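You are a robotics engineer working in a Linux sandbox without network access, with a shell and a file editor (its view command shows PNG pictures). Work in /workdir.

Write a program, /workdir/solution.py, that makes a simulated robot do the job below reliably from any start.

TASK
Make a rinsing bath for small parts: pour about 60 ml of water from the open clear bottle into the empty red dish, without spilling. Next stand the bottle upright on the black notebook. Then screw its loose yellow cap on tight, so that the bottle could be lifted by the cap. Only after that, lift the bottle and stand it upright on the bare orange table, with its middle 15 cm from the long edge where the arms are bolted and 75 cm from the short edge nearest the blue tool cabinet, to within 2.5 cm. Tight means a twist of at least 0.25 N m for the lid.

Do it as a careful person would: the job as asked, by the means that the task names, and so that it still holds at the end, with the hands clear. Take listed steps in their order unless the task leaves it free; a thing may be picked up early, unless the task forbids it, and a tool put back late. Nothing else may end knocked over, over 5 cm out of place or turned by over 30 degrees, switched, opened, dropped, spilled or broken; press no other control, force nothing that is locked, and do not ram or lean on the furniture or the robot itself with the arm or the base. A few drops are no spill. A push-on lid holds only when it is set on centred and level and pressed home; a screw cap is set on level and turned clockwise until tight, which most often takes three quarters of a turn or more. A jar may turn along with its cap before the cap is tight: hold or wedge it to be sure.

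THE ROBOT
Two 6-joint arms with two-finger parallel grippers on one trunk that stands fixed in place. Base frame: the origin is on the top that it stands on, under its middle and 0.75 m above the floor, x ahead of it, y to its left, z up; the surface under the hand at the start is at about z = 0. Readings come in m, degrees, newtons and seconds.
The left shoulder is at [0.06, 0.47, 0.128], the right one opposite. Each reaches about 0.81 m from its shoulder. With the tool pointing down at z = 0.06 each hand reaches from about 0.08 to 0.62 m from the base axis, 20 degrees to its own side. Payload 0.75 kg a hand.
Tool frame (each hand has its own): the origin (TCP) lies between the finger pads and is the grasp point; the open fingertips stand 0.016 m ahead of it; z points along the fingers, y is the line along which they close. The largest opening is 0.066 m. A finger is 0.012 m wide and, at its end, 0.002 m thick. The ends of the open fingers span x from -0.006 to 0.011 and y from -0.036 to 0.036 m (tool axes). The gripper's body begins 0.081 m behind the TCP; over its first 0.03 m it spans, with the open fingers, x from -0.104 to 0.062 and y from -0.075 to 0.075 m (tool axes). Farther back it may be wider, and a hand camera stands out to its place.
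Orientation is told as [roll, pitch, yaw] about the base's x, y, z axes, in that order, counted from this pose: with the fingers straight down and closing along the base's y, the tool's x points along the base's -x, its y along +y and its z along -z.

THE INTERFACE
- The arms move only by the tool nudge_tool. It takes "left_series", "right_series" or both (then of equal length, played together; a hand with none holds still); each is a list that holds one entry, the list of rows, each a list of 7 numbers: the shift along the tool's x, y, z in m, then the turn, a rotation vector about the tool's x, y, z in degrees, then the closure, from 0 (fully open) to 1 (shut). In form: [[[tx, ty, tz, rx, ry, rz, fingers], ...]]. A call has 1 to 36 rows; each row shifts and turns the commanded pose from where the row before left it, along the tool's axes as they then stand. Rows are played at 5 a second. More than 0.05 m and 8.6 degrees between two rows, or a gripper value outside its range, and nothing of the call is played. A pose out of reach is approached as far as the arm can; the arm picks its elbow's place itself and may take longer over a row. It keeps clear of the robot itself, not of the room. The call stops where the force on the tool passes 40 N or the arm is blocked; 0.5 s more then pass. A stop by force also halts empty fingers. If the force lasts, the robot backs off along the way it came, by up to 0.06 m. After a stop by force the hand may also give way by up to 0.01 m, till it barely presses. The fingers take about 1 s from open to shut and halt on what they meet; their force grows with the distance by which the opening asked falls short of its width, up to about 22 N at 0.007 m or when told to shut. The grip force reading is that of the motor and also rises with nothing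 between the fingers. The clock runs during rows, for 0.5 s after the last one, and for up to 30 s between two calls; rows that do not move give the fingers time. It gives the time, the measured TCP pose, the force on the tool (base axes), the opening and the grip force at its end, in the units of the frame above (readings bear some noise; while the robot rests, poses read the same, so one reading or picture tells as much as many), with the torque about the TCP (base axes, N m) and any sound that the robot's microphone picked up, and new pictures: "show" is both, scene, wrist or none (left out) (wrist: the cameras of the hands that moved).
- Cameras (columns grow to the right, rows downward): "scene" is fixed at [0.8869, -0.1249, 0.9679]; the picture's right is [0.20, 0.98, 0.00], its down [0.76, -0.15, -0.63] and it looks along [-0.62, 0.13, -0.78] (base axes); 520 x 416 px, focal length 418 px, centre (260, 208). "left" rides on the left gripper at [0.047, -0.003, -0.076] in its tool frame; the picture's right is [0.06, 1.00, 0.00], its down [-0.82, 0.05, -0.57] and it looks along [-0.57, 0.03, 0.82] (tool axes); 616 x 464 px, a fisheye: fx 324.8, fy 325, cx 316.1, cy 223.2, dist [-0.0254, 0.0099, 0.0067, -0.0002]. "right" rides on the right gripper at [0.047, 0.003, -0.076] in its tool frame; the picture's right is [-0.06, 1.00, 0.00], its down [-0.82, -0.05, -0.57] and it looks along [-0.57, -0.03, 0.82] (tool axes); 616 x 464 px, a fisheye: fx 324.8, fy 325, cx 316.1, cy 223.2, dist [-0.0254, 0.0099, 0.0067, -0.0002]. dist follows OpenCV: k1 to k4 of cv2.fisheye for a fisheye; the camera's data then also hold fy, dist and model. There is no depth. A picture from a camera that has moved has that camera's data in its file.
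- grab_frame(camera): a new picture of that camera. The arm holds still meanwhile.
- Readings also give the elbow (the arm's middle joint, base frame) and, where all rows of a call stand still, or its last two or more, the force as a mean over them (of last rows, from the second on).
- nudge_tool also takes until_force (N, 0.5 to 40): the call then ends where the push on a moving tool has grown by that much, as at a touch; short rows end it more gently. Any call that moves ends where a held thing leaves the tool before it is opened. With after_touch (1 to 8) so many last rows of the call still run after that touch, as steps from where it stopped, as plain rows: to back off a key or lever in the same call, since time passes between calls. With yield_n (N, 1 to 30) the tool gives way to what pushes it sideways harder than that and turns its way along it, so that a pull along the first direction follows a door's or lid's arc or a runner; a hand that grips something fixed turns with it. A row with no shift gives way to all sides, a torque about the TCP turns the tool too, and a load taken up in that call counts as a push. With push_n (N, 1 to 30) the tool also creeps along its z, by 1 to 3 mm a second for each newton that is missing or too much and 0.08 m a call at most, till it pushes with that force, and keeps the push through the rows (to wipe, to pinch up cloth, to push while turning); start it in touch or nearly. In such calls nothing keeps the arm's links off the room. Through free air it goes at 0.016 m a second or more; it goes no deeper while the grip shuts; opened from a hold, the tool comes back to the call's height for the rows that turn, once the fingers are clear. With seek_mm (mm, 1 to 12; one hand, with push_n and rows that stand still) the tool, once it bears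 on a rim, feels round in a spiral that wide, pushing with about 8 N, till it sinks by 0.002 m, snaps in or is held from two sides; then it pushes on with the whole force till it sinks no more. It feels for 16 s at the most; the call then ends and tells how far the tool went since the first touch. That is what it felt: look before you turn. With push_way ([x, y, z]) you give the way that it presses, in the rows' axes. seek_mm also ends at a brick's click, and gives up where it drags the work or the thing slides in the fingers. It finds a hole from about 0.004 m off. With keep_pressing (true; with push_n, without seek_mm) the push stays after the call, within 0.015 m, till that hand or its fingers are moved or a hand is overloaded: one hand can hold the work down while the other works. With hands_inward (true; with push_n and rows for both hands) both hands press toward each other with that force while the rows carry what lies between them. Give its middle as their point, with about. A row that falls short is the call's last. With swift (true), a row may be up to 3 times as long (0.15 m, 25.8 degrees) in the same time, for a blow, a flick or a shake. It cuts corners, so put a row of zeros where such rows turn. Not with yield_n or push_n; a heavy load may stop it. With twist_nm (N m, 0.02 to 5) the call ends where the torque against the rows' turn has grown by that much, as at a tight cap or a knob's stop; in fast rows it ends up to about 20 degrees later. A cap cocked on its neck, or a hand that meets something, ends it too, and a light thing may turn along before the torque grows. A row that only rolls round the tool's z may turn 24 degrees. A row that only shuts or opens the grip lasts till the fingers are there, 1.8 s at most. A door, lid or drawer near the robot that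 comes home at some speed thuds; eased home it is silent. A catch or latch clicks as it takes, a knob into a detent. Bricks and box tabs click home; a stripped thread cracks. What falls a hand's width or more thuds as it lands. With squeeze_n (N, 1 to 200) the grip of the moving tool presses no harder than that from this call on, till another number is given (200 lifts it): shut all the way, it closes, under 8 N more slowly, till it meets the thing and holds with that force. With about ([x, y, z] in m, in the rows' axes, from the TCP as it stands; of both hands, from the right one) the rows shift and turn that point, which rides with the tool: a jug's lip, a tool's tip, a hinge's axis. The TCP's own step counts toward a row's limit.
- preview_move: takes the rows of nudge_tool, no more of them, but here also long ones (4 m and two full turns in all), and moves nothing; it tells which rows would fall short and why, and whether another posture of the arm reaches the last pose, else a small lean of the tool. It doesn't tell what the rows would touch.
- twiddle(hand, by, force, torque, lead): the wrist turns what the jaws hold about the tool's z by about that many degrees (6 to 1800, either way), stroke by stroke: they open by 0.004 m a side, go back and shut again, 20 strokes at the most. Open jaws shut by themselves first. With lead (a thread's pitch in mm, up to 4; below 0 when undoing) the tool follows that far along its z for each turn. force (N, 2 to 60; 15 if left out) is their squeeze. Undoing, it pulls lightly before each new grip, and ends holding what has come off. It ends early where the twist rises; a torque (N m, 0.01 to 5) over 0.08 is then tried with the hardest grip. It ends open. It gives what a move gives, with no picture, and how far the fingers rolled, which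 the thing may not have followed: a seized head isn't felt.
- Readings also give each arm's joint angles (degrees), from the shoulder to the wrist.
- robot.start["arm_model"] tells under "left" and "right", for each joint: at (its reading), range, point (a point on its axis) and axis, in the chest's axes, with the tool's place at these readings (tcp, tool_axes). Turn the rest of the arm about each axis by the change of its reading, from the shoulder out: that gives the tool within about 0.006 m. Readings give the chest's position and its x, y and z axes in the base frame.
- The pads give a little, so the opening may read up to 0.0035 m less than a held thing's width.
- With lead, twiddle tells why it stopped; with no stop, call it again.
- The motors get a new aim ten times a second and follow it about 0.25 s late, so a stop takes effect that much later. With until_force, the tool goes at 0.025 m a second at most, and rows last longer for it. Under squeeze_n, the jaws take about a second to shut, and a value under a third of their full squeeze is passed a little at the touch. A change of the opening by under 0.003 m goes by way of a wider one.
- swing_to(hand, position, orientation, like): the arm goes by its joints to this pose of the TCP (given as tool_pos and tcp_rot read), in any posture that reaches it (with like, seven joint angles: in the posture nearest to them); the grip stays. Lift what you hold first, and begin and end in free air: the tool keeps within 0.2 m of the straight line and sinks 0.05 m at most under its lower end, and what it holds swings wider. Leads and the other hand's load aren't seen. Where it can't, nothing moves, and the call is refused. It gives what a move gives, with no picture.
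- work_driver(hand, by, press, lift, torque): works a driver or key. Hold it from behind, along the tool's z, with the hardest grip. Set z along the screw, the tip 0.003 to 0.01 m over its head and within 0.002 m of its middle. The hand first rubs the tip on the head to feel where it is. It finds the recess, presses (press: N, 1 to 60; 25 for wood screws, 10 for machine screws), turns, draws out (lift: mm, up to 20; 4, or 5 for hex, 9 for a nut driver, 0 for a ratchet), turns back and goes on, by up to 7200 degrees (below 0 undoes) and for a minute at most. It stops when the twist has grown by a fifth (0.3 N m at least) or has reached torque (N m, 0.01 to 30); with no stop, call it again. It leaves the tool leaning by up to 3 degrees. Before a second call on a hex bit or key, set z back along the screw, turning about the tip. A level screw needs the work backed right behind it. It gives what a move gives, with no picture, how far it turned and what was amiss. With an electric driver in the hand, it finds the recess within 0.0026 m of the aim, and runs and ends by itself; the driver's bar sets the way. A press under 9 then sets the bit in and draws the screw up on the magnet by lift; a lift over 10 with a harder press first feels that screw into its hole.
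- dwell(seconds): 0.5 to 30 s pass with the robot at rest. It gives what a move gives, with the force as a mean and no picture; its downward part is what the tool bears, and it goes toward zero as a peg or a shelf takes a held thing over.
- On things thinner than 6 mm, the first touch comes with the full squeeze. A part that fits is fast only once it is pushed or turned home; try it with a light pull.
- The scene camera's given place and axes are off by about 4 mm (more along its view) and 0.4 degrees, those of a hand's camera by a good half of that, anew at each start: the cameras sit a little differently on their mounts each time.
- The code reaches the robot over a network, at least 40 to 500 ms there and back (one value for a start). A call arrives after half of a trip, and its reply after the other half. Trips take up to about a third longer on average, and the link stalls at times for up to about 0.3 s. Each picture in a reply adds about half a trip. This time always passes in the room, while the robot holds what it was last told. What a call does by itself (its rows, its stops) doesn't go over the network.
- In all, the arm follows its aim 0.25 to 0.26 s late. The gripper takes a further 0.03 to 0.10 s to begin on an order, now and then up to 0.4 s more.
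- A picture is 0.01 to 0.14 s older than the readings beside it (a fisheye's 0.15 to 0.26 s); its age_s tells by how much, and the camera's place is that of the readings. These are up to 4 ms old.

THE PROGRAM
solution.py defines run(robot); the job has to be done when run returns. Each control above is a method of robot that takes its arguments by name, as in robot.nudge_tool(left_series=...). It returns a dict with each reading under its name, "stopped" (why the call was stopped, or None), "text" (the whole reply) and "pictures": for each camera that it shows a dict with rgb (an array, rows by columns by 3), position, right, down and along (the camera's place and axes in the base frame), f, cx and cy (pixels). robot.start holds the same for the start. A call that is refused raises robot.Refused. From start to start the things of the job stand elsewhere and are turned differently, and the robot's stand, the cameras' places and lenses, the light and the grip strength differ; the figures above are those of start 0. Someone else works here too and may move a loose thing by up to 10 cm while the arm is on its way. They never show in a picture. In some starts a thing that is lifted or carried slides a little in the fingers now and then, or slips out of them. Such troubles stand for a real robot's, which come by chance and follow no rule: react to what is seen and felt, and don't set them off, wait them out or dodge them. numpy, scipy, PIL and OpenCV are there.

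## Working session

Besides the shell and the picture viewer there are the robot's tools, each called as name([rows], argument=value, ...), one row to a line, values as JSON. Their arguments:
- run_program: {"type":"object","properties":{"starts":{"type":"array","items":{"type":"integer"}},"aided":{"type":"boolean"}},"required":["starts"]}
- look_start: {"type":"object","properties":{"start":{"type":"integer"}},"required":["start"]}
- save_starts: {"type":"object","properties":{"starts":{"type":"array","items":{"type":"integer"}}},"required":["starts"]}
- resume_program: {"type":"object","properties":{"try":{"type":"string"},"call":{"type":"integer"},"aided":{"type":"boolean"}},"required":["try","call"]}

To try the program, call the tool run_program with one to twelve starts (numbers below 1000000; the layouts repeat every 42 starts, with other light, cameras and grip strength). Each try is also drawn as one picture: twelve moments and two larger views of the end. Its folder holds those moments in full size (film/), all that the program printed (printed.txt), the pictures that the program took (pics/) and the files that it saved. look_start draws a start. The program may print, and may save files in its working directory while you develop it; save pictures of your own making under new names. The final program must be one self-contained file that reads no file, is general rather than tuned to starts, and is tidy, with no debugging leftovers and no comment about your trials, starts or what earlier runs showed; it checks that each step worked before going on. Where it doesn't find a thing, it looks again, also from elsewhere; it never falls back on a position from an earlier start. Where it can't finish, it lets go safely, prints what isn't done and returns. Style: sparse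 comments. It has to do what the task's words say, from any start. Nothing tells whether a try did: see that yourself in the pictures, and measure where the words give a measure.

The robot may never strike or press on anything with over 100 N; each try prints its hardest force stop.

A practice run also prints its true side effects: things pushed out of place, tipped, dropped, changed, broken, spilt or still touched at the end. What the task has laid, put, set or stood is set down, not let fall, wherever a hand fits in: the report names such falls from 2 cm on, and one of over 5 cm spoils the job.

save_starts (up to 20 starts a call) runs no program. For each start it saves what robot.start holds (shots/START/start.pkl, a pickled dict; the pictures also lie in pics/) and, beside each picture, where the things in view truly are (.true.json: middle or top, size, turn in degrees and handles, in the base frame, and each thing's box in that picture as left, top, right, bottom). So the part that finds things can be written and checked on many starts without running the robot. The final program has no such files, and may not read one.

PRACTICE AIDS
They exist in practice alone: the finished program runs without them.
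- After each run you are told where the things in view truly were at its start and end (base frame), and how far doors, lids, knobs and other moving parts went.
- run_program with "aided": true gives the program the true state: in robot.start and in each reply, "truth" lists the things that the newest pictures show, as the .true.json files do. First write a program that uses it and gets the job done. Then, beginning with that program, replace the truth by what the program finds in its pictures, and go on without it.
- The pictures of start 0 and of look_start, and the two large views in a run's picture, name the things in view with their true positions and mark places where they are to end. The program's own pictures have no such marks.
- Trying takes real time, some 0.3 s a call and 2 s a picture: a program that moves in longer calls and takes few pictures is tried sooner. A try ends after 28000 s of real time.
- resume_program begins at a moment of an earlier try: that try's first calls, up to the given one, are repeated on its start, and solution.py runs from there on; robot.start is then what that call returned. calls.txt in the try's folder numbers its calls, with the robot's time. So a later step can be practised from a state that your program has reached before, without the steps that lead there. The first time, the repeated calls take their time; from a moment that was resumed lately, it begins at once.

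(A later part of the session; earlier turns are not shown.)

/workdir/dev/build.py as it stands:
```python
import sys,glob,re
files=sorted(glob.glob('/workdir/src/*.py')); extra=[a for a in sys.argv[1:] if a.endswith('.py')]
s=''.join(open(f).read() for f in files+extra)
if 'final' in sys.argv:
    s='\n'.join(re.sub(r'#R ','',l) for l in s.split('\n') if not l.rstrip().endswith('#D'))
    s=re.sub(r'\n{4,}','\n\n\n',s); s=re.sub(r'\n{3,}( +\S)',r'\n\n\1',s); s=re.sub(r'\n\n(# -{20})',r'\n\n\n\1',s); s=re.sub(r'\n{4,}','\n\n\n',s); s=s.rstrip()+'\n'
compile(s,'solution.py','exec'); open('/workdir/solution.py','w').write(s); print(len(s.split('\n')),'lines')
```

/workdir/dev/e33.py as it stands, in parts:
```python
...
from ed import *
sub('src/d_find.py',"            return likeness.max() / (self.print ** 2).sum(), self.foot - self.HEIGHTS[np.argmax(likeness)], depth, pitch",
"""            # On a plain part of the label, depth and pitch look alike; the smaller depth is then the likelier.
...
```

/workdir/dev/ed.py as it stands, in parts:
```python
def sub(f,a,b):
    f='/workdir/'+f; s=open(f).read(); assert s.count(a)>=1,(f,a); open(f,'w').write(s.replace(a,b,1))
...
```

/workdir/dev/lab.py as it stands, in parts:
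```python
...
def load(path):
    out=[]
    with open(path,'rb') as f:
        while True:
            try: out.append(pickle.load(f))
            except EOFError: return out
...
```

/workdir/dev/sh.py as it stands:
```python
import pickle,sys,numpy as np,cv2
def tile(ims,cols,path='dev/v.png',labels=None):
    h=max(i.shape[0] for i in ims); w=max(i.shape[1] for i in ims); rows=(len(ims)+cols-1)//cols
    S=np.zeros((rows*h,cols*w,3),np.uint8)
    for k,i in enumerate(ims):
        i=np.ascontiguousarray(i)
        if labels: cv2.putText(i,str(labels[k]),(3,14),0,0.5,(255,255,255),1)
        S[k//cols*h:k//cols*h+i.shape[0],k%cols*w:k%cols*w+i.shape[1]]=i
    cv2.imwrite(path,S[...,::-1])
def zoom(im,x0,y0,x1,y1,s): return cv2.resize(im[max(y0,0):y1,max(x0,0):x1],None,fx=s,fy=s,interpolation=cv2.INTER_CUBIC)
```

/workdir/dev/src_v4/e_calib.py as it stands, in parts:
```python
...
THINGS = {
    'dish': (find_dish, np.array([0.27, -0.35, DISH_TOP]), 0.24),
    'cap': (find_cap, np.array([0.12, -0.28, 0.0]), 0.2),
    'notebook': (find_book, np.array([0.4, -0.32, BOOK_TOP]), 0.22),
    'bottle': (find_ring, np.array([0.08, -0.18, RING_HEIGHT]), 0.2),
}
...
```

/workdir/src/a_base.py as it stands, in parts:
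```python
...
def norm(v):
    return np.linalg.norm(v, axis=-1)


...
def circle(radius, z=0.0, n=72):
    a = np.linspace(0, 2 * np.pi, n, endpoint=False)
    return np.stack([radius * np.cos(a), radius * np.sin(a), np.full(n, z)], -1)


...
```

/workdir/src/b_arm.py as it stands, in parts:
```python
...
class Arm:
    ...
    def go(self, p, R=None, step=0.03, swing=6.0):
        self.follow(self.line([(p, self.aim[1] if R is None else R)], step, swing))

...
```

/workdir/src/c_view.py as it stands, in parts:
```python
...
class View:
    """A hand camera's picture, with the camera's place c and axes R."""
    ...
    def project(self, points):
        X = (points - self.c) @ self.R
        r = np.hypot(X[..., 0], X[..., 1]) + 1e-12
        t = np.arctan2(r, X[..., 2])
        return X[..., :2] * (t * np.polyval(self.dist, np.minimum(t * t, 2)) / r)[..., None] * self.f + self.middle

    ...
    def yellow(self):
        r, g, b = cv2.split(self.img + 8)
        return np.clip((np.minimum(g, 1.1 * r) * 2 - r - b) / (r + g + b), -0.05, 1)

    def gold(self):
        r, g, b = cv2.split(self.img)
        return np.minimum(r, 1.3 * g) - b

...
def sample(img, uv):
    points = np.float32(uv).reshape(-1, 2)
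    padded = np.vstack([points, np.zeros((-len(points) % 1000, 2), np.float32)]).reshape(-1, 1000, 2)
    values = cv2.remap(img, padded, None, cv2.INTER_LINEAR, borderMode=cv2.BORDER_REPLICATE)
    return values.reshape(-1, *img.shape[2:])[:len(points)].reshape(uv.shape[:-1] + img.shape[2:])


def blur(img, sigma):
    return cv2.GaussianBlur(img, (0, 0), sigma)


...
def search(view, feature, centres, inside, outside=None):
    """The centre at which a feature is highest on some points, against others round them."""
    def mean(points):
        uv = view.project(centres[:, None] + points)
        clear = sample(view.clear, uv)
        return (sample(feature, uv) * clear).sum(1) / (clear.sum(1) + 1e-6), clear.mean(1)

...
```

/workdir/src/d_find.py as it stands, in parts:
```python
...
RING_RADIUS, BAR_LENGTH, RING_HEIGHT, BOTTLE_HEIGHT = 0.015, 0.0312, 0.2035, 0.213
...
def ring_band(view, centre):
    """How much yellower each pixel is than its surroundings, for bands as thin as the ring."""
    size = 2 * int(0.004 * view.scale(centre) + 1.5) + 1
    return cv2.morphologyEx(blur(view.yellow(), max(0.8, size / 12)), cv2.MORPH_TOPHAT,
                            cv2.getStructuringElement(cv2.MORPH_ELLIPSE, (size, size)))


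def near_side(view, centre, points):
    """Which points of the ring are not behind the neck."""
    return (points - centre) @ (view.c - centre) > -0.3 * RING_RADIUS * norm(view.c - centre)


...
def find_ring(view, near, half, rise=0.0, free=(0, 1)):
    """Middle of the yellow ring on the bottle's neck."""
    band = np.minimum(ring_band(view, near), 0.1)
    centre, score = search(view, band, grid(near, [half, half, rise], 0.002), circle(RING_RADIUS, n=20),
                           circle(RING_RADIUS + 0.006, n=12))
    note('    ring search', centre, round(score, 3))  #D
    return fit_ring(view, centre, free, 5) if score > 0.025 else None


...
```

```bash
cd /workdir && cat src/e_calib.py; sed -n 1,330p src/f_job.py
```

```text
# ---------------------------------------------------------------- survey

# Each thing's finder, with the middle and half width of the part of the table that is searched for it.
THINGS = {
    'dish': (find_dish, np.array([0.27, -0.35, DISH_TOP]), 0.24),
    'cap': (find_cap, np.array([0.12, -0.28, 0.0]), 0.2),
    'notebook': (find_book, np.array([0.4, -0.32, BOOK_TOP]), 0.22),
    'bottle': (find_ring, np.array([0.08, -0.18, RING_HEIGHT]), 0.2),
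}
JOINT_DOUBT = np.array([0.7, 0.7, 4, 4, 4])


def calibrate(arm, shots):
    """Find the joint offsets and camera mount with which all pictures agree. Gives the things' places."""
    places = {}
    for _ in range(2):
        sightings = []
        for picture, q in shots:
            view = View(picture, *arm.camera(q))
            for name, (find, middle, half) in THINGS.items():
                found = find(view, places[name], 0.12) if name in places else find(view, middle, half)
                if found is not None:
                    sightings.append((name, q, found[:3], (found[:3] - view.c) @ view.R))
        names = sorted({s[0] for s in sightings})
        if len(sightings) < 5:
            raise Failed('too little of the table is to be seen')

        def misfit(x):
            arm.offset, arm.lift = np.r_[0, x[:5] * JOINT_DOUBT], x[5] * 0.003
            arm.mount = (arm.read_mount[0] + x[6:9] * 0.0015, arm.read_mount[1] @ turn(x[9:12] * 0.2))
            places.update({name: np.r_[xy / 100, THINGS[name][1][2]] for name, xy in zip(names, x[12:].reshape(-1, 2))})
            errors = []
            for name, q, _, measured in sightings:
                c, R = arm.camera(q)
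                expected = (places[name] - c) @ R
                error = (expected / norm(expected) - measured / norm(measured)) / 0.004
                error = np.r_[error, (name == 'dish') * (norm(expected) / norm(measured) - 1) / 0.006]
                errors.append(error / (1 + error @ error / 9) ** 0.4)
            return np.concatenate([x[:12]] + errors)

        guess = [np.median([s[2][:2] for s in sightings if s[0] == name], 0) * 100 for name in names]
        r = misfit(least_squares(misfit, np.concatenate([np.zeros(12)] + guess), max_nfev=40).x)  #D
        #R misfit(least_squares(misfit, np.concatenate([np.zeros(12)] + guess), max_nfev=40).x)
        note('calib', arm.offset.round(2), round(arm.lift, 4), r[6:12].round(1), [(s[0][0], round(float(e), 1)) for s, e in zip(sightings, norm(r[12:].reshape(-1, 4)))], places)  #D
    arm.read(arm.reply)
    arm.goal = arm.sent - arm.trim + arm.offset
    return places



# ---------------------------------------------------------------- the job

VOLUME = 60.0
FROM_LONG_EDGE, FROM_SHORT_EDGE = 0.15, 0.75
TIGHT = 0.25

# Places of the hand for looking: distance and bearing from the shoulder, height, pitch and roll.
LOOKOUTS = [(0.22, 15, 0.33, 103, 0), (0.2, 35, 0.29, 105, 0), (0.33, 25, 0.33, 90, -140), (0.28, 55, 0.35, 100, -60),
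            (0.24, 75, 0.33, 100, 60), (0.22, 82, 0.35, 100, 0), (0.2, 100, 0.37, 100, 0)]
CORNER_LOOKOUTS = [(0.33, -95, 0.33, 100, 0), (0.34, -88, 0.28, 92, 0)]
SENTRY = np.array([0.2, -0.07, 0.3])  # where the left hand looks on from, above the bottle's height
LANE = 0.175  # lower down it comes in along this x, between the pole and the rover
TRAVEL_HEIGHT, CARRY_HEIGHT = 0.3, 0.095
GRIP_HEIGHT, GRIP_PITCH = 0.078, 20.0  # at the water's centre of mass, so that the bottle does not swing in the fingers
PRESS, SNUG = 31.0, 0.16
RIM_ABOVE_RING = 0.0125


class Job:
    def __init__(self, robot):
        JOB.append(self)  #D
        self.arm, self.eye = Arm(robot, 'right'), Arm(robot, 'left')
        self.places, self.goal = {}, None
        self.sentry, self.sighted, self.doubted = None, {}, {}
        self.held, self.taken_from = None, None
        self.hold, self.label, self.cap_in_hand = None, None, None
        self.fingertip, self.overshoot = FINGERTIP, np.zeros(3)
        self.capped = self.troubled = False

    # ---- looking

    def lookout(self, radius, heading, z, down, roll):
        arm = self.arm
        return np.minimum(arm.facing(arm.polar(radius, heading, z), down, roll), arm.range[:, 1] + arm.offset - 2)

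    def overlook(self, point):
        arm = self.arm
        far = norm(flat(point - arm.shoulder))
        radius = np.clip(far, 0.2, 0.3)
        down = min(np.degrees(np.arctan2(0.33 - point[2], far - radius)) + 10, 105)
        return self.lookout(radius, bearing(point - arm.shoulder), 0.33, down, 0)

    def look_from(self, q):
        self.arm.follow(self.arm.arc(q))
        return self.arm.look()

    def locate(self, name):
        tag('locate ' + name)  #D
        find, middle, _ = THINGS[name]
        near = self.places.get(name, middle)[:3]
        for q in [self.overlook(near)] + [self.lookout(*place) for place in LOOKOUTS]:
            found = find(self.look_from(q), near, 0.2)
            if found is not None and norm(found[:3] - near) > 0.03:
                found = find(self.look_from(self.overlook(found[:3])), found[:3], 0.03)
            if found is not None:
                self.places[name] = found
                return found
        raise Failed(f'the {name} is not to be seen')

    def pinpoint(self, fit, guess, rolls, by_size):
        """Place of a thing under the hand, from pictures at several rolls. Also trues up the camera's mount."""
        arm, rows, sides = self.arm, [[0, 0, 0, 0 if by_size else 3, 0]], [[0]]
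        for angle in rolls:
            arm.follow(arm.roll(angle))
            arm.settle(2, 0.004)
            view = self.look()
            found = fit(view, guess)
            if found is None:
                raise Failed('a thing under the hand went out of sight')
            axes = np.linalg.svd((found - view.c)[None])[2] * [[0.3 if by_size else 0], [1], [1]]
            rows.append(np.c_[axes, -axes @ arm.R[:, :2]])
            sides.append(axes @ found)
        x, misfit = np.linalg.lstsq(np.vstack(rows), np.concatenate(sides), rcond=None)[:2]
        note('pinpoint', x, np.sqrt(misfit))  #D
        if misfit[0] > 0.002 ** 2 or abs(x[2] - guess[2]) > 0.012:
            raise Failed('the pictures of a thing under the hand disagree')
        arm.mount = (arm.mount[0] + [x[3], x[4], 0], arm.mount[1])
        return x[:3]

    def look(self):
        arm = self.arm
        view = arm.look()
        if self.held == 'cap':
            view.hide(arm.p + (self.cap_in_hand + CAP * [1.04, 1.04, -1]) @ arm.R.T)
        return view

    def survey(self):
        tag('survey')  #D
        arm, shots = self.arm, []
        for place in CORNER_LOOKOUTS[:1] + LOOKOUTS:
            arm.follow(arm.arc(self.lookout(*place)))
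            shots.append(arm.picture())
        self.places = calibrate(arm, shots[1:])
        long = self.table_edge(shots[-2], LOOKOUTS[:3:-1], arm.shoulder + [-0.17, 0.25, 0], 180)
        short = self.table_edge(shots[0], CORNER_LOOKOUTS[::-1], arm.shoulder + [0, -0.5, 0], -90)
        self.goal = np.linalg.solve([long[1], short[1], UP],
                                    [long[0] @ long[1] - FROM_LONG_EDGE, short[0] @ short[1] - FROM_SHORT_EDGE, 0])
        note('goal', self.goal)  #D

    def table_edge(self, shot, lookouts, near, facing):
        edge = find_table_edge(View(shot[0], *self.arm.camera(shot[1])), flat(near), facing)
        for place in lookouts:
            edge = edge or find_table_edge(self.look_from(self.lookout(*place)), flat(near), facing)
        if edge is None:
            raise Failed('an edge of the table is not to be seen')
        return edge

    # ---- the left hand's camera, which sees what the carried bottle hides from the right one

    def move_eye(self, q):
        eye = self.eye
        if np.abs(eye.goal - q).max() > 0.1:
            folded = [np.r_[b[0], eye.home[1:]] for a, b in ((eye.goal, q), (q, eye.goal)) if abs(a[0] - eye.home[0]) < 20]
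            eye.follow(eye.arc(*folded, q))

    def sight(self, *names):
        """Find things, and note how they look from the sentry's place, to tell later whether they have been moved."""
        for name in names:
            self.locate(name)
        tag('sight')  #D
        self.arm.follow(self.arm.arc(self.arm.home))
        ahead = np.mean([self.places[name][:3] for name in names], 0) - SENTRY
        down = np.degrees(np.arctan2(-ahead[2], norm(ahead[:2]))) + 11
        self.sentry = self.eye.solve(SENTRY, tool_axes(bearing(ahead), down), self.eye.home)
        self.move_eye(self.sentry)
        view, book = self.eye.look(), self.places['notebook']
        self.sighted['notebook'] = find_book(view, book[:3], 0.048, [book[5]], 0.1, (0, 1, 2, 5))
        if 'dish' in names:
            self.sighted['dish'] = find_dish(view, self.places['dish'][:3], 0.06)
        note('sighted', {n: None if f is None else (f - self.places[n]).round(3) for n, f in self.sighted.items()})  #D
        self.move_eye(self.eye.home)

    def check_place(self, name, fit):
        before, place = self.sighted[name], self.places[name]
        # A thing that was in doubt once and has been found in the same place since needs no second look.
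        if before is None or norm((self.doubted.get(name, np.inf) - place)[:2]) < 0.01:
            return
        # Only coming by the same way does the hand end in the same place.
        self.move_eye(self.eye.home)
        self.move_eye(self.sentry)
        now = fit(self.eye.look(), before)
        note('moved', name, None if now is None else (now - before).round(3))  #D
        if now is None or norm((now - before)[:2]) > 0.012:
            self.doubted[name] = place
            raise Failed(f'the {name} is not where it was seen')

    def watch(self, dish):
        eye = self.eye
        for down, distance in ((50, 0.22), (44, 0.24), (38, 0.26), (36, 0.28), (36, 0.31), (36, 0.35), (36, 0.4)):
            heading = -np.degrees(np.arccos(np.clip((dish[0] - LANE) / distance, -0.8, 0.8)))
            R = tool_axes(heading, down)
            q = eye.solve(dish - way(heading) * distance + UP * 0.58 * distance - R @ eye.mount[0], R, eye.home)
            if eye.margin(q) > 4:
                break
        self.move_eye(q)

    def gauge(self, near):
        """The dish's middle as the left hand sees it, and the water in it."""
        view = self.eye.look()
        rim = find_dish(view, near, 0.06, 0.03)
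        if rim is None:
            raise Failed('the dish is not to be seen from the left hand')
        return rim[:3], water_in(view, rim)

    # ---- the bottle

    def swing(self, p, R, swing=3.0):
        """Carry the bottle to a pose, keeping it away from the arm's own shoulder."""
        arm = self.arm
        p0, R0 = arm.aim
        middle = arm.outside((p0 + p) / 2, 0.22 if norm(p - p0) > 0.1 else 0)
        arm.follow(arm.line([(middle, R0 @ turn(turn_of(R0.T @ R) / 2)), (p, R)], 0.015, swing))

    def see_hold(self):
        """Look how the bottle sits in the fingers. False if it has slid too far to be tilted."""
        arm = self.arm
        if arm.width < 0.045:
            raise Failed('the bottle has slipped out of the fingers')
        self.hold = self.label.hold(arm.look(), arm.p, arm.R) or (SHOULDER_HEIGHT, 0.0, self.hold[2])
        height, depth, pitch = self.hold
        return height < GRIP_HEIGHT + 0.018 and depth < 0.01 and abs(pitch - GRIP_PITCH) < 18

    def upright(self, foot):
        """The tool's pose with the held bottle upright on a point."""
        height, depth, pitch = self.hold
        heading = bearing(self.arm.pose(self.arm.sideways(foot + UP * height, pitch))[1][:, 2])
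        return foot + UP * height - way(heading) * depth, tool_axes(heading, pitch)

    def find_bottle(self):
        """Middle of the bottle's foot."""
        name = 'cap' if self.capped else 'bottle'
        foot = self.locate(name) - UP * RING_HEIGHT
        if foot[2] > BOOK_TOP / 2 and not self.on_notebook(foot, 0):
            self.places[name][2] = RING_HEIGHT + 0.004
            foot = self.locate(name) - UP * RING_HEIGHT
        return foot

    def take_bottle(self):
        arm, foot = self.arm, self.find_bottle()
        tag('take bottle')  #D
        find = find_cap_side if self.capped else find_ring_side
        grasp = arm.sideways(foot + UP * GRIP_HEIGHT, GRIP_PITCH)
        R = arm.pose(grasp)[1]
        heading = bearing(R[:, 2])
        arm.follow(arm.arc(arm.solve(foot - way(heading) * 0.1 + UP * 0.29, tool_axes(heading, 30), grasp)))
        for back in (0.08, 0.0):
            arm.go(foot - way(heading) * back + UP * (RING_HEIGHT + 0.006 * self.capped - R[2] @ arm.mount[0]), R, 0.015)
            arm.settle()
            neck = find(arm.look(), foot + UP * RING_HEIGHT)
            if neck is None:
                raise Failed('the bottle is not where it was seen')
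            foot = foot + flat(neck - foot)
        arm.go(foot + UP * 0.15, step=0.008)
        arm.settle()
        arm.go(foot + UP * GRIP_HEIGHT, step=0.006)
        arm.settle(1, 0.003)
        arm.grip(1)
        if not 0.055 < arm.width < 0.0645:
            raise Failed('the fingers did not close on the bottle')
        self.held, self.taken_from, self.hold = 'bottle', foot, (GRIP_HEIGHT, 0.0, GRIP_PITCH)
        self.label = Label(arm.look(), arm.p, arm.R, self.hold)
        for lift, step in ((0.03, 0.005), (CARRY_HEIGHT, 0.01)):
            arm.go(foot + UP * (self.hold[0] + lift), step=step)
            if not self.see_hold() or self.hold[0] > GRIP_HEIGHT + 0.012:
                raise Failed('the bottle has slid in the fingers')

    def raise_bottle(self):
        arm = self.arm
        heading = bearing(arm.aim[1][:, 1]) - 90
        self.swing(flat(arm.aim[0]) + UP * (self.hold[0] + CARRY_HEIGHT), tool_axes(heading, self.hold[2]))
        self.see_hold()

    def bring_bottle(self, foot):
        self.swing(*self.upright(flat(foot) + UP * CARRY_HEIGHT))
        self.see_hold()
        self.arm.go(*self.upright(foot + UP * 0.04), step=0.01, swing=3)
        self.arm.settle()

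    def stand_bottle(self, foot):
        arm = self.arm
        self.see_hold()
        arm.go(*self.upright(foot + UP * 0.02), step=0.006, swing=2)
        if not arm.touch_down(0.1):
            raise Failed('the bottle met nothing to stand on')
        arm.go(arm.aim[0] + UP * 0.004)
        self.places['cap' if self.capped else 'bottle'] = foot + UP * RING_HEIGHT
        self.let_go()

    def let_go(self):
        """Open the hand, and take it up and away from what stands between or under its fingers."""
        arm = self.arm
        if arm.closure:
            arm.grip(0)
        self.held = None
        p, R = arm.aim
        if R[2, 2] > -0.95 and p[2] < RING_HEIGHT:
            heading = bearing(R[:, 2])
            arm.go(p - R[:, 2] * 0.06, step=0.008)
            arm.go(flat(p) - way(heading) * 0.09 + UP * TRAVEL_HEIGHT, tool_axes(heading, 35))
        elif p[2] < 0.15:
            arm.go(p + UP * 0.03, step=0.008)
            arm.follow(arm.arc(arm.facing(flat(p) + UP * 0.17), arm.facing(flat(p) + UP * TRAVEL_HEIGHT)))
        elif p[2] < TRAVEL_HEIGHT - 0.02:
            arm.go(flat(p) + UP * (TRAVEL_HEIGHT - 0.015), step=0.01)

    # ---- pouring

    def tilt(self, *tilts, swing=3.0):
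        """Tilt the bottle with its mouth over the dish and its foot clear of the table."""
        dish, (height, depth, pitch) = self.places['dish'][:3], self.hold
        heading = bearing(dish - self.arm.shoulder) + 75
        spot = flat(dish) - way(heading) * (BOTTLE_HEIGHT - height + 0.015)
        for tilt in tilts:
            z = 0.098 + depth + height * max(np.cos(np.radians(tilt)) - 0.2, 0) * 1.25
            self.swing(spot + UP * z, tool_axes(heading, pitch + tilt), swing)

    def pour(self):
        arm = self.arm
        self.sight('notebook', 'dish')
        self.take_bottle()
        tag('pour')  #D
        self.tilt(15, 45)
        self.check_place('dish', fit_dish)
        self.tilt(66)
        arm.settle()
        self.watch(self.places['dish'][:3])
        first, volume = self.gauge(self.places['dish'][:3])
        tilt, before = 78.0, self.hold
        while volume < VOLUME - 4:
            if not self.see_hold():
                raise Failed('the bottle has slid in the fingers')
            if tilt > 105:
                raise Failed('no water comes')
            if np.all(np.abs(np.subtract(self.hold, before)) < [0.005, 0.005, 5]):
                self.hold = before
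            else:
                tilt, before = min(tilt, 78.0), self.hold
            self.tilt(tilt, swing=2)
            arm.wait(float(np.clip((VOLUME - volume) / 8, 0.5, 3)))
            note('TILT', tilt)  #D
            self.tilt(tilt - 7, swing=2)
            arm.wait(4)
            earlier, (middle, volume) = volume, self.gauge(first)
            note('VOLUME', round(volume, 1))  #D
            if norm(middle - first) > 0.015:
                raise Failed('the dish has moved')
            # The same dip again would give half as much as the last, and each degree more some 14 ml.
            tilt += np.clip((0.85 * (VOLUME - volume) - 0.5 * (volume - earlier)) / 14, 0.1, 1.5)
        self.volume = volume  #D
        self.raise_bottle()

    # ---- the notebook

    def spot_on_notebook(self):
        """A point well inside its cover, as far from the rover and as easy to reach as may be."""
        book = self.places['notebook']
        spots = placed(book, grid([0, 0, 0], [0.008, 0.028, 0], 0.004))
        crowded = np.maximum(spots[:, 1] - self.goal[1] + 0.07, 0)
        far = np.maximum(norm((spots - self.arm.shoulder)[:, :2]) - 0.42, 0)
        return spots[np.argmin(crowded + far + 0.3 * norm(spots - book[:3]))]

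    def on_notebook(self, foot, margin):
        book = self.places['notebook']
        note('on book', (foot - book[:3]) @ Rz(book[5]))  #D
        return np.all(np.abs((foot - book[:3]) @ Rz(book[5]))[:2] < BOOK_HALF - margin)

    def stands_on_notebook(self, margin):
        self.locate('notebook')
```

```bash
cd /workdir && sed -n 331,620p src/f_job.py; cat dev/a17.py dev/a18.py
```

```text
        return self.on_notebook(self.find_bottle(), margin)

    def stand_on_notebook(self):
        if not self.held:
            self.sight('notebook')
            self.take_bottle()
        tag('notebook')  #D
        self.move_eye(self.eye.home)
        self.bring_bottle(self.spot_on_notebook())
        self.check_place('notebook', fit_book)
        self.stand_bottle(self.spot_on_notebook())
        self.move_eye(self.eye.home)
        if not self.stands_on_notebook(0.025):
            raise Failed('the bottle is not well on the notebook')

    # ---- the cap

    def take_cap(self):
        arm = self.arm
        cap = self.locate('cap')
        tag('take cap')  #D
        arm.follow(arm.arc(*(arm.facing(arm.outside(cap, 0.185) + UP * z) for z in (0.25, 0.15, 0.07))))
        arm.settle(1, 0.004)
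        cap = find_cap(arm.look(), cap, 0.03, range(3))
        if cap is None:
            raise Failed('the cap is not where it was seen')
        cap = self.pinpoint(fit_cap, cap, (70, -70, 0), by_size=True)
        arm.descend(cap + UP * (FINGERTIP + 0.011))
        cap = self.centre_on_cap(cap)
        arm.grip(0.38)
        if not arm.touch_down(0.025, 0.001):
            raise Failed('the fingers did not meet the table')
        self.fingertip = arm.p[2] - cap[2]
        note('TIP', self.fingertip)  #D
        arm.descend(cap + UP * (self.fingertip + 0.006))
        cap = self.centre_on_cap(cap)
        arm.creep_to(cap[2] + self.fingertip + 0.0016)
        arm.grip(1)
        if not 0.027 < arm.width < 0.034:
            raise Failed('the fingers did not close on the cap')
        self.held, self.taken_from, self.cap_in_hand = 'cap', cap, (cap - arm.p) @ arm.R
        self.see_cap()
        arm.go(arm.aim[0] + UP * 0.03, step=0.008)
        if self.see_cap() > 0.002 or abs(self.cap_in_hand[0]) > 0.004:
            raise Failed('the cap has slid in the fingers')
        arm.follow(arm.arc(arm.facing(cap + UP * 0.17), arm.facing(flat(cap) + UP * TRAVEL_HEIGHT)))

    def centre_on_cap(self, cap):
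        arm = self.arm
        for _ in range(3):
            cap = fit_cap(arm.look(), cap)
            if cap is None:
                raise Failed('the cap is not where it was seen')
            note('cap in hand', (cap - arm.p) @ arm.R)  #D
            if norm(flat(cap - arm.p)) < 0.001:
                break
            arm.steer(cap)
        return cap

    def held_cap(self):
        return self.arm.p + self.arm.R @ self.cap_in_hand

    def see_cap(self, on_neck=False):
        """Look how the cap sits in the fingers. Gives how far it has slid since the last look."""
        arm, before = self.arm, self.held_cap()
        if arm.width < 0.027:
            raise Failed('the cap has slipped out of the fingers')
        seen = fit_cap_top(arm.look(), before, arm.R.T[1:]) if on_neck else fit_cap(arm.look(), before, reach=14)
        note('SEE CAP', None if seen is None else np.round((seen - arm.p) @ arm.R * 1000, 1))  #D
        if seen is None:
            raise Failed('the cap is not to be seen in the fingers')
        self.cap_in_hand = (seen - arm.p) @ arm.R
        return norm(seen - before)

    def put_cap_on(self):
        arm, ring = self.arm, self.places['bottle']
        tag('seat cap')  #D
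        arm.follow(arm.arc(arm.facing(ring + UP * 0.09, roll=80)))
        arm.settle(1, 0.004)
        slid = self.see_cap()
        for attempt in range(4):
            ring = find_ring(self.look(), ring, 0.03)
            if ring is None:
                raise Failed('the bottle is not where it was seen')
            arm.go(ring + UP * (0.045 + self.cap_in_hand[2]), step=0.01)
            ring = self.pinpoint(fit_ring, ring, (80, -40, -160), by_size=False)
            self.places['bottle'][:2] = ring[:2]
            tag('on neck')  #D
            if max(slid, self.see_cap()) > 0.0015 or attempt:
                self.level_cap(ring)
            if self.seat_cap(ring) and self.run_cap_down():
                return
            arm.go(flat(arm.aim[0]) + UP * (ring[2] + 0.08), step=0.008)
            self.see_cap()
        raise Failed('the cap does not go on')

    def level_cap(self, ring):
        """Press the cap on the neck's rim, off its middle, which sets it level in the fingers."""
        arm = self.arm
        note('LEVEL')  #D
        arm.descend(ring + UP * (RIM_ABOVE_RING + 0.007) + arm.R @ ([0, 0.006, 0] - self.cap_in_hand))
        if arm.touch_down(0.015, 0.0015):
            arm.press(15)
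        arm.look()  #D
        arm.ease()
        arm.go(ring + UP * (0.045 + self.cap_in_hand[2]), step=0.008)
        self.see_cap()

    def seat_cap(self, ring):
        arm = self.arm
        arm.descend(ring + UP * (RIM_ABOVE_RING + 0.006) - arm.R @ self.cap_in_hand)
        seen = fit_ring(self.look(), ring, (0, 1), 5)
        ring = ring if seen is None else seen
        arm.steer(ring - arm.R @ self.cap_in_hand)
        return self.feel_for_neck(ring) and arm.touch_down(0.012, 0.0015)

    def feel_for_neck(self, ring):
        """Lower the cap lightly, rolling it to and fro so that it can slide on the rim, until it drops over the neck."""
        arm, tries = self.arm, 0
        give = (arm.levers()[:, 2] ** 2 / STIFFNESS).sum()
        for i in range(40):
            miss = ring - self.held_cap()
            note('FEEL', tries, np.round(-miss * 1000, 1), round((arm.p - arm.aim[0])[2] / give, 1))  #D
            if -miss[2] < RIM_ABOVE_RING - 0.0045 + 0.0003 * min(tries, 5):
                return True
            bearing_down = (arm.p - arm.aim[0])[2] > 5 * give
            tries += bearing_down
            arm.coax(miss + way(tries // 4 * 137) * min(tries // 4, 3) * 0.0005)
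            goal = arm.solve(arm.aim[0] - UP * 0.001 * (not bearing_down), arm.aim[1])
            arm.follow([np.r_[goal[:5], -160 + 4 * (-1) ** i]])
        return False

    def run_cap_down(self):
        """Turn the seated cap by most of a turn. False, with the cap turned back, if the thread did not draw it down."""
        arm = self.arm
        tag('screw')  #D
        arm.press(14)
        self.see_cap(on_neck=True)
        seated = self.places['cap'] = self.held_cap()
        self.held, self.capped = None, True
        for angle in (-60, 45, 150):
            arm.follow(arm.roll(angle, 5))
            arm.press(14)
        self.see_cap(on_neck=True)
        self.places['cap'] = self.held_cap()
        note('HEIGHT', np.round((self.places['cap'] - self.places['bottle']) * 1000, 1), round((seated - self.held_cap())[2] * 1000, 1), arm.twist)  #D
        if (seated - self.held_cap())[2] < 0.0012:
            arm.follow(arm.roll(-172, 5))
            self.held, self.capped = 'cap', False
        arm.ease()
        if self.capped:
            arm.grip(0)
        return self.capped

    def centre_over_cap(self, roll):
        arm, cap = self.arm, self.places['cap']
        arm.trim[:] = 0
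        arm.go(flat(arm.aim[0]) + UP * max(arm.aim[0][2], cap[2] + 0.065), step=0.008)
        arm.follow(arm.arc(arm.facing(cap + UP * 0.065, roll=roll), swing=8))
        for half in (0.027, 0.003, 0.003):
            cap = find_cap(arm.look(), cap, half)
            if cap is None:
                raise Failed('the cap is not to be seen on the bottle')
            self.places['cap'] = cap
            if half > 0.01:
                arm.descend(cap + UP * (CAP_HEIGHT + self.fingertip + 0.008))
            elif norm(flat(cap - arm.p)) < 0.001:
                break
            arm.steer(cap)

    def twist_home(self, roll):
        """Turn the cap with the fingertips pressed on its top, which also holds the bottle on the notebook. Gives the twist."""
        arm, twists = self.arm, []
        self.centre_over_cap(roll)
        arm.grip(0.64)
        note('DOWN')  #D
        if not arm.touch_down(0.022):
            raise Failed('the fingers did not meet the cap')
        arm.look()  #D
        while np.sum(np.array(twists) > SNUG) < 4 and arm.goal[5] < 130:
            angle = 12 if not twists else 7 if twists[-1] > SNUG else 20
            if not (arm.press(PRESS) and arm.play(arm.roll(arm.goal[5] + angle, 3))):
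                break
            twists.append(arm.twist)
        arm.ease()
        note('TWIST', roll, twists, (arm.reply['stopped'] or '')[:60])  #D
        arm.look()  #D
        note('UP')  #D
        arm.go(arm.aim[0] + UP * 0.02, step=0.004)
        arm.grip(0)
        return max(np.convolve(twists + [0], [0.5, 0.5]))

    def tighten(self):
        tag('tighten')  #D
        for roll, margin in zip((-18, 20, -55, -18, 60, -100), np.linspace(0.07, 0.04, 6)):
            twist = self.twist_home(roll)
            self.twist = (roll, twist)  #D
            if twist > TIGHT + margin:
                self.places['cap'][2] = BOOK_TOP + RING_HEIGHT
                return
        raise Failed('the cap is not tight')

    def close(self):
        if self.troubled and not self.stands_on_notebook(0.012):
            self.stand_on_notebook()
        if not self.capped:
            self.take_cap()
            self.put_cap_on()
        self.tighten()

    def carry(self):
        self.take_bottle()
        tag('carry')  #D
        self.bring_bottle(self.goal - self.overshoot)
        self.stand_bottle(self.goal - self.overshoot)
        miss = flat(self.find_bottle() - self.goal)
        note('END', miss, self.goal)  #D
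        if norm(miss) > 0.011:
            self.overshoot += miss * min(0.7, 0.012 / norm(miss))
            raise Failed('the bottle is not at its place')

    # ---- after a mishap

    def recover(self):
        """Put back what the hand still holds, and take both hands clear."""
        tag('recover')  #D
        arm, self.troubled = self.arm, True
        if self.held:
            arm.grip(1)
        if self.held == 'bottle' and arm.width > 0.045:
            if norm(flat(arm.aim[0] - self.taken_from)) > 0.02:
                self.raise_bottle()
                self.move_eye(self.eye.home)
                self.bring_bottle(self.taken_from)
            self.stand_bottle(self.taken_from)
        elif self.held == 'cap' and arm.width > 0.02:
            cap = self.places['cap'] = self.taken_from
            if norm(flat(arm.aim[0] - cap)) > 0.02:
                arm.go(flat(arm.aim[0]) + UP * TRAVEL_HEIGHT, step=0.01)
                arm.follow(arm.arc(*(arm.facing(cap + UP * z) for z in (TRAVEL_HEIGHT, 0.17))))
            arm.follow(arm.arc(arm.facing(cap + UP * (self.cap_in_hand[2] + 0.015)), step=0.01))
            arm.touch_down(0.04, 0.001)
        self.let_go()
        self.move_eye(self.eye.home)

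    def set_down(self):
        """Last resort: lower what the hand holds straight down and let go of it."""
        if self.held and self.arm.width > 0.02:
            self.arm.touch_down(0.35)
        self.let_go()


def run(robot):
    job = Job(robot)
    steps = [('look over the table', job.survey),
             ('pour the water into the dish', job.pour),
             ('stand the bottle on the notebook', job.stand_on_notebook),
             ('screw the cap on tight', job.close),
             ('stand the bottle at its place on the table', job.carry)]
    troubles = []
    while steps and len(troubles) < 6:  #D
    #R while steps and len(troubles) < 8:
        try:
            if troubles:
                job.recover()
            steps[0][1]()
            steps, troubles = steps[1:], []
        except (Failed, robot.Refused) as trouble:
            troubles.append(trouble)
            print('*', TAG[0], trouble); note('FAILED', trouble); job.arm.look()  #D
    if not steps:
        job.arm.play(job.arm.arc(job.arm.home))
        print('ok', round(job.volume), job.twist[0], round(job.twist[1], 3))  #D
        return
    for release in (job.recover, job.set_down):
        with suppress(Failed, robot.Refused):
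            release()
    print(f"Not done: {'; '.join(what for what, _ in steps)} ({troubles[-1]}).")
from lab import *
from multiprocessing import Pool
def job(d):
    try: L=load(d+'/log.pkl')
    except Exception: return []
    out=[]; last=None
    cal=[e for e in L if e['tag']!='survey' and e['side']=='right']
    if not cal or not L[0].get('truth'): return []
    arm=Arm(Fake(start_of(0)),'right'); arm.offset,arm.lift,arm.mount=cal[0]['offset'],cal[0]['lift'],cal[0]['mount']
    T0=[t for e in L for t in e['truth'] or [] if t['name']=='water bottle'][0]
    for i,e in enumerate(L):
        T={t['name']:t for t in e['truth'] or []}
        last=T.get('water bottle',last or T0)
        if e['side']!='right' or e['tag'] not in ('survey','locate bottle') or i==0: continue
        v=View(e['pic'],*arm.camera(e['q'])) if e['tag']=='survey' else logview(e)
        true=np.array(last['centre'])+UP*0.097
        out.append((d[5:],i,e['pic'],v.c,v.R,true))
    return out
if __name__=='__main__':
    R=[r for d in sorted(glob.glob('runs/03[0389]*')) for r in job(d)]
    pickle.dump(R,open('dev/rings.pkl','wb')); print(len(R))
from lab import *
from multiprocessing import Pool
R=pickle.load(open('dev/rings.pkl','rb'))
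def job(k):
    d,i,pic,c,Rm,true=R[k]; v=View(pic,c,Rm)
    near=THINGS['bottle'][1] if true[2]<0.21 else np.array([0.42,-0.32,0.2225])
    band = np.minimum(ring_band(v, near), 0.1)
    centre, score = search(v, band, grid(near, [0.2, 0.2, 0], 0.002), circle(RING_RADIUS, n=20), circle(RING_RADIUS + 0.006, n=12))
    pose, seen, fits = fit_curve(v, ring_band(v, centre), circle(RING_RADIUS), np.r_[centre, 0, 0, 0], (0,1),5, 0.025, True, lambda points: near_side(v, centre, points))
    uv=v.project(true[None]); vis=sample(v.clear,v.project(true+circle(0.015))).mean()
    return k,score,seen,fits,norm((pose[:3]-true)[:2]),vis,pose[:3]
with Pool(2) as P: O=P.map(job,range(len(R)))
pickle.dump(O,open('dev/rings_out.pkl','wb'))
ims=[];lb=[]
for k,score,seen,fits,err,vis,p in O:
    ok=score>0.025 and seen>0.2 and fits>0.6
    if (ok and err>0.025) or (not ok and vis>0.7):
        print(*R[k][:2],'FALSE' if ok else 'miss',f'{score:.3f} {seen:.2f} {fits:.2f} err {err:.3f} vis {vis:.2f}')
        v=View(*R[k][2:5]); u=v.project(p if ok else R[k][5]).astype(int)
        ims.append(zoom(np.pad(R[k][2]['rgb'],((50,50),(50,50),(0,0))),u[0],u[1],u[0]+100,u[1]+100,1.6)); lb.append(R[k][0][9:]+':'+str(R[k][1])+('F' if ok else 'm'))
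T=np.array([o[1:4] for o in O if o[4]<0.025 and o[1]>0.025 and o[3]>0.6]); print(len(T),np.percentile(T,[0,2,10,50],axis=0))
tile(ims,9,labels=lb)
```

```bash
cd /workdir && python dev/build.py && cat dev/lab.py | head -60; cat > dev/a19.py <<'E'
from lab import *
R=pickle.load(open('dev/rings.pkl','rb')); O=pickle.load(open('dev/rings_out.pkl','rb'))
rows=[]
for k,score,seen,fits,err,vis,p in O:
    if not (score>0.025 and seen>0.2 and fits>0.6): continue
    d,i,pic,c,Rm,true=R[k]; v=View(pic,c,Rm)
    r,g,b=cv2.split(blur(v.img,0.8)+8)
    pts=p+circle(RING_RADIUS); ns=near_side(v,p,pts); uv=v.project(pts)
    green=(g-r)/(r+g+b)
    gs=np.max([sample(green,v.project(p+circle(RING_RADIUS+dr))) for dr in (-0.003,-0.0015,0,0.0015,0.003)],0)
    band=sample(ring_band(v,p),uv); y=sample(v.yellow(),uv); go=sample(v.gold(),uv)
    rows.append((err>0.025,score,fits,np.percentile(gs,85),np.percentile(gs,50),np.median(band[ns]),np.percentile(band[ns],20),np.median(y[ns]),np.median(go[ns]),np.median(sample(g,uv)[ns])/np.median(g),np.median(sample(r,uv)[ns])/np.median(r)))
rows=np.array(rows,float); F=rows[:,0]>0
print('score fits green85 green50 band50 band20 yel gold g r')
print(np.percentile(rows[~F,1:],[0,1,5,50,95,99,100],axis=0).round(3))
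print(rows[F,1:].round(3))
E
cd dev && cd .. && python dev/a19.py
```

```text
1379 lines
import pickle,sys,glob,numpy as np,cv2,time
sys.path.insert(0,'/workdir/dev')
from sh import tile,zoom
exec(''.join(open(f).read() for f in sorted(glob.glob('/workdir/src/*.py'))))
def picR(pic): return Rotation.from_matrix(np.array([pic['right'],pic['down'],pic['along']],float).T).as_matrix()
def rawview(pic,op=True): return View(pic,np.array(pic['position'],float),picR(pic))
def oldview(e,op=True):
    pic=e['pic']; d=e['d']; p=np.array(d['right_tool_pos']); R=Rotation.from_euler('xyz',d['right_tcp_rot'],degrees=True).as_matrix()@np.diag([-1.,1,-1])
    return View(pic,e['p']+e['R']@(R.T@(np.array(pic['position'])-p)),e['R']@R.T@picR(pic),d['right_width'])
def draw(v,curves,s=3,pad=15):
    uv=np.vstack([v.project(c) for c in curves]); x0,y0=np.maximum(uv.min(0).astype(int)-pad,0); x1,y1=uv.max(0).astype(int)+pad
    im=zoom(v.img.astype(np.uint8),x0,y0,x1,y1,s)
    for k,c in enumerate(curves):
        for p in (v.project(c)-[x0,y0]+0.5)*s-0.5: cv2.circle(im,(int(round(p[0])),int(round(p[1]))),1,[(0,255,0),(0,255,255),(255,255,255),(255,0,255)][k%4],-1)
    return im
def load(path):
    out=[]
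    with open(path,'rb') as f:
        while True:
            try: out.append(pickle.load(f))
            except EOFError: return out
def note(*a):
    if VERB: print(*a)
VERB=False
import lab as _lab
def verbose(v=True):
    global VERB; VERB=v
class Fake:
    def __init__(s,start): s.start=start
def start_of(n): return pickle.load(open(f'/workdir/shots/{n}/start.pkl','rb'))
def logview(e): return View(e['pic'],*e['cam'],e.get('width',0.066))
def truth_of(L): return {t['name']:t for e in L for t in (e['truth'] or [])}
score fits green85 green50 band50 band20 yel gold g r
[[  0.027   0.619  -0.105  -0.127   0.042   0.002   0.018  52.406   1.17    1.329]
 [  0.032   0.642  -0.099  -0.119   0.048   0.003   0.069  84.05    1.234   1.376]
 [  0.039   0.722  -0.091  -0.113   0.059   0.01    0.084  96.216   1.308   1.492]
 [  0.058   0.951  -0.037  -0.073   0.093   0.063   0.106 122.934   1.56    2.135]
 [  0.086   1.      0.078   0.022   0.151   0.125   0.131 143.794   2.703   2.956]
 [  0.09    1.      0.082   0.028   0.164   0.137   0.144 149.979   2.879   3.07 ]
 [  0.091   1.      0.09    0.038   0.173   0.14    0.169 155.106   3.06    3.118]]
[[ 0.036  0.758 -0.012 -0.023  0.057  0.001  0.081 52.656  1.246  1.5  ]
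 [ 0.046  0.625  0.073 -0.016  0.134  0.002  0.163 38.188  0.983  1.111]
 [ 0.026  0.731  0.01  -0.079  0.01   0.003 -0.004 34.648  0.843  0.801]
 [ 0.036  0.756  0.089 -0.01   0.073  0.006  0.096 37.787  0.954  1.053]
 [ 0.039  0.607  0.021 -0.027  0.027  0.     0.032 54.051  0.891  0.681]
 [ 0.034  0.636  0.021 -0.013  0.047  0.     0.059 35.85   1.192  1.534]
 [ 0.042  0.644  0.013 -0.01   0.072  0.006  0.104 51.38   1.029  1.348]
 [ 0.047  0.614  0.075 -0.021  0.173  0.005  0.208 39.547  1.013  0.986]
 [ 0.051  0.647  0.051 -0.034  0.138  0.003  0.158 45.906  1.065  1.164]
 [ 0.047  0.636  0.076 -0.021  0.174  0.004  0.212 38.438  1.009  0.988]
 [ 0.051  0.721  0.096  0.007  0.154  0.037  0.195 37.047  1.061  0.896]
 [ 0.05   0.639  0.05  -0.036  0.119  0.002  0.117 46.438  1.125  1.206]
 [ 0.044  0.741  0.086 -0.009  0.147  0.001  0.193 44.369  1.079  1.136]
 [ 0.045  0.614  0.075 -0.019  0.17   0.001  0.206 43.72   1.031  1.006]
 [ 0.047  0.639  0.045 -0.036  0.111  0.003  0.106 45.086  1.173  1.284]
 [ 0.053  0.645  0.087 -0.008  0.141  0.003  0.188 44.877  1.051  1.099]
 [ 0.046  0.619  0.073 -0.018  0.176  0.003  0.21  46.934  1.023  1.005]
 [ 0.055  0.744  0.099  0.016  0.15   0.062  0.194 36.25   1.059  0.896]
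 [ 0.026  0.733 -0.054 -0.118  0.072  0.006  0.042 51.504  0.662  1.029]
 [ 0.027  0.697 -0.046 -0.071  0.07   0.01   0.05  48.594  1.2    1.299]]
```

```bash
cd /workdir && cat > dev/a19.py <<'E'
from lab import *
R=pickle.load(open('dev/rings.pkl','rb')); O=pickle.load(open('dev/rings_out.pkl','rb'))
rows=[]
for k,score,seen,fits,err,vis,p in O:
    if not (score>0.025 and seen>0.2 and fits>0.6): continue
    d,i,pic,c,Rm,true=R[k]; v=View(pic,c,Rm)
    pts=p+circle(RING_RADIUS); ns=near_side(v,p,pts); uv=v.project(pts)
    G=v.gold(); go=np.median(sample(G,uv)[ns]); cl=G[v.clear>0]
    rows.append((err>0.025,go,go/np.percentile(cl,50),go/np.percentile(cl,75),go/np.percentile(cl,90),np.percentile(cl,75),err,k))
rows=np.array(rows,float); F=rows[:,0]>0
print(np.percentile(rows[~F,1:],[0,1,5,50,95,99,100],axis=0).round(3))
print(np.percentile(rows[F,1:],[0,50,90,100],axis=0).round(3))
print(rows[~F][np.argsort(rows[~F,3])[:4]])
E
python dev/a19.py
```

```text
[[  52.406 -102.376    0.768    0.619   23.       0.       1.   ]
 [  84.05   -12.368    0.833    0.672   26.24     0.001    4.12 ]
 [  96.216    1.109    0.869    0.786   32.       0.001   17.6  ]
 [ 122.934    5.502    1.109    0.951  113.       0.008  154.   ]
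 [ 143.794   35.159    3.403    1.243  134.       0.018  311.4  ]
 [ 149.979      nan    3.802    1.462  137.88     0.02   319.88 ]
 [ 155.106      nan    4.266    1.652  138.5      0.021  323.   ]]
[[ 34.648  -5.975   0.292   0.263  64.3     0.086   0.   ]
 [ 44.623   2.458   0.378   0.329 117.6     0.127 161.5  ]
 [ 51.619   6.029   0.41    0.373 130.37    0.179 187.6  ]
 [ 54.051     nan   0.756   0.395 132.4     0.229 259.   ]]
[[  0.      93.716    7.8097   0.7682   0.6694 122.       0.0199 213.    ]
 [  0.     102.5297   3.9434   0.8309   0.7623 123.4      0.0144 261.    ]
 [  0.      89.687    4.2708   0.8327   0.6743 107.7      0.0116 211.    ]
 [  0.     107.2705   1.0727   0.8367   0.7928 128.2      0.0062  90.    ]]/workdir/dev/a19.py:9: RuntimeWarning: divide by zero encountered in scalar divide
  rows.append((err>0.025,go,go/np.percentile(cl,50),go/np.percentile(cl,75),go/np.percentile(cl,90),np.percentile(cl,75),err,k))
numpy/lib/_function_base_impl.py:4671: RuntimeWarning: invalid value encountered in subtract
  diff_b_a = subtract(b, a)
numpy/lib/_function_base_impl.py:4674: RuntimeWarning: invalid value encountered in subtract
  subtract(b, diff_b_a * (1 - t), out=lerp_interpolation, where=t >= 0.5,
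```

```bash
cd /workdir && cat > dev/e34.py <<'E'
from ed import *
sub('src/d_find.py','''    band = np.minimum(ring_band(view, near), 0.1)
    centre, score = search(view, band,''','''    gold = view.gold()
    # Where the label's green meets the table's orange, a band looks yellow too, but dull.
    band = np.minimum(ring_band(view, near), 0.1) * (gold > 0.45 * np.percentile(gold[view.clear > 0], 90))
    centre, score = search(view, band,''')
E
cat dev/ed.py; python dev/e34.py
cat > dev/a18.py <<'E'
from lab import *
from multiprocessing import Pool
R=pickle.load(open('dev/rings.pkl','rb'))
def job(k):
    d,i,pic,c,Rm,true=R[k]; v=View(pic,c,Rm)
    near=THINGS['bottle'][1] if true[2]<0.21 else np.array([0.42,-0.32,0.2225])
    p=find_ring(v,near,0.2)
    vis=sample(v.clear,v.project(true+circle(0.015))).mean()
    return k,p,vis
with Pool(2) as P: O=P.map(job,range(len(R)))
ims=[];lb=[];n=0
for k,p,vis in O:
    ok=p is not None; err=norm((p-R[k][5])[:2]) if ok else 9
    n+=ok and err<0.025
    if (ok and err>0.025) or (not ok and vis>0.7):
        print(*R[k][:2],'FALSE' if ok else 'miss',f'err {err:.3f} vis {vis:.2f}')
        v=View(*R[k][2:5]); u=v.project(p if ok else R[k][5]).astype(int)
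        ims.append(zoom(np.pad(R[k][2]['rgb'],((50,50),(50,50),(0,0))),u[0],u[1],u[0]+100,u[1]+100,1.6)); lb.append(R[k][0][9:]+':'+str(R[k][1])+('F' if ok else 'm'))
print(n,len(O))
if ims: tile(ims,9,labels=lb)
E
time python dev/a18.py
```

```text
def sub(f,a,b):
    f='/workdir/'+f; s=open(f).read(); assert s.count(a)>=1,(f,a); open(f,'w').write(s.replace(a,b,1))
def cut(f,a,b,new):
    """replace from the start of a up to (not including) b"""
    f='/workdir/'+f; s=open(f).read(); i=s.index(a); j=s.index(b,i+len(a)); open(f,'w').write(s[:i]+new+s[j:])
030_start13 5 miss err 9.000 vis 0.82
033_start10 5 miss err 9.000 vis 0.81
033_start11 5 miss err 9.000 vis 0.82
033_start11 7 FALSE err 0.086 vis 0.36
039_start23 53 miss err 9.000 vis 1.00
215 324
real	0m21.345s
user	0m35.809s
sys	0m4.130s
```

View /workdir/dev/v.png

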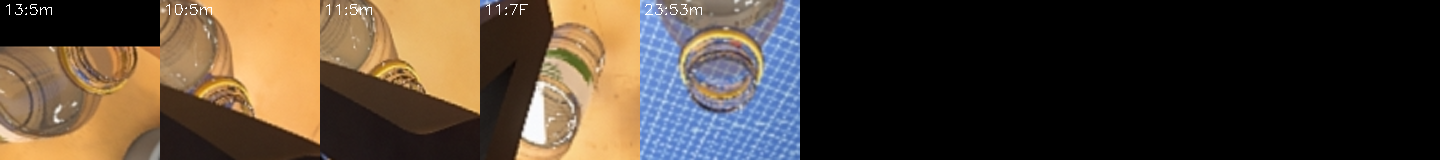

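```bash
cd /workdir && sed -i 's/gold > 0.45 \* np.percentile/gold > 0.5 * np.percentile/' src/d_find.py && python dev/a18.py && python dev/build.py
```

```text
030_start13 5 miss err 9.000 vis 0.82
033_start10 5 miss err 9.000 vis 0.81
033_start11 5 miss err 9.000 vis 0.82
039_start23 53 miss err 9.000 vis 1.00
039_start23 89 miss err 9.000 vis 1.00
039_start23 125 miss err 9.000 vis 1.00
213 324
1381 lines
```

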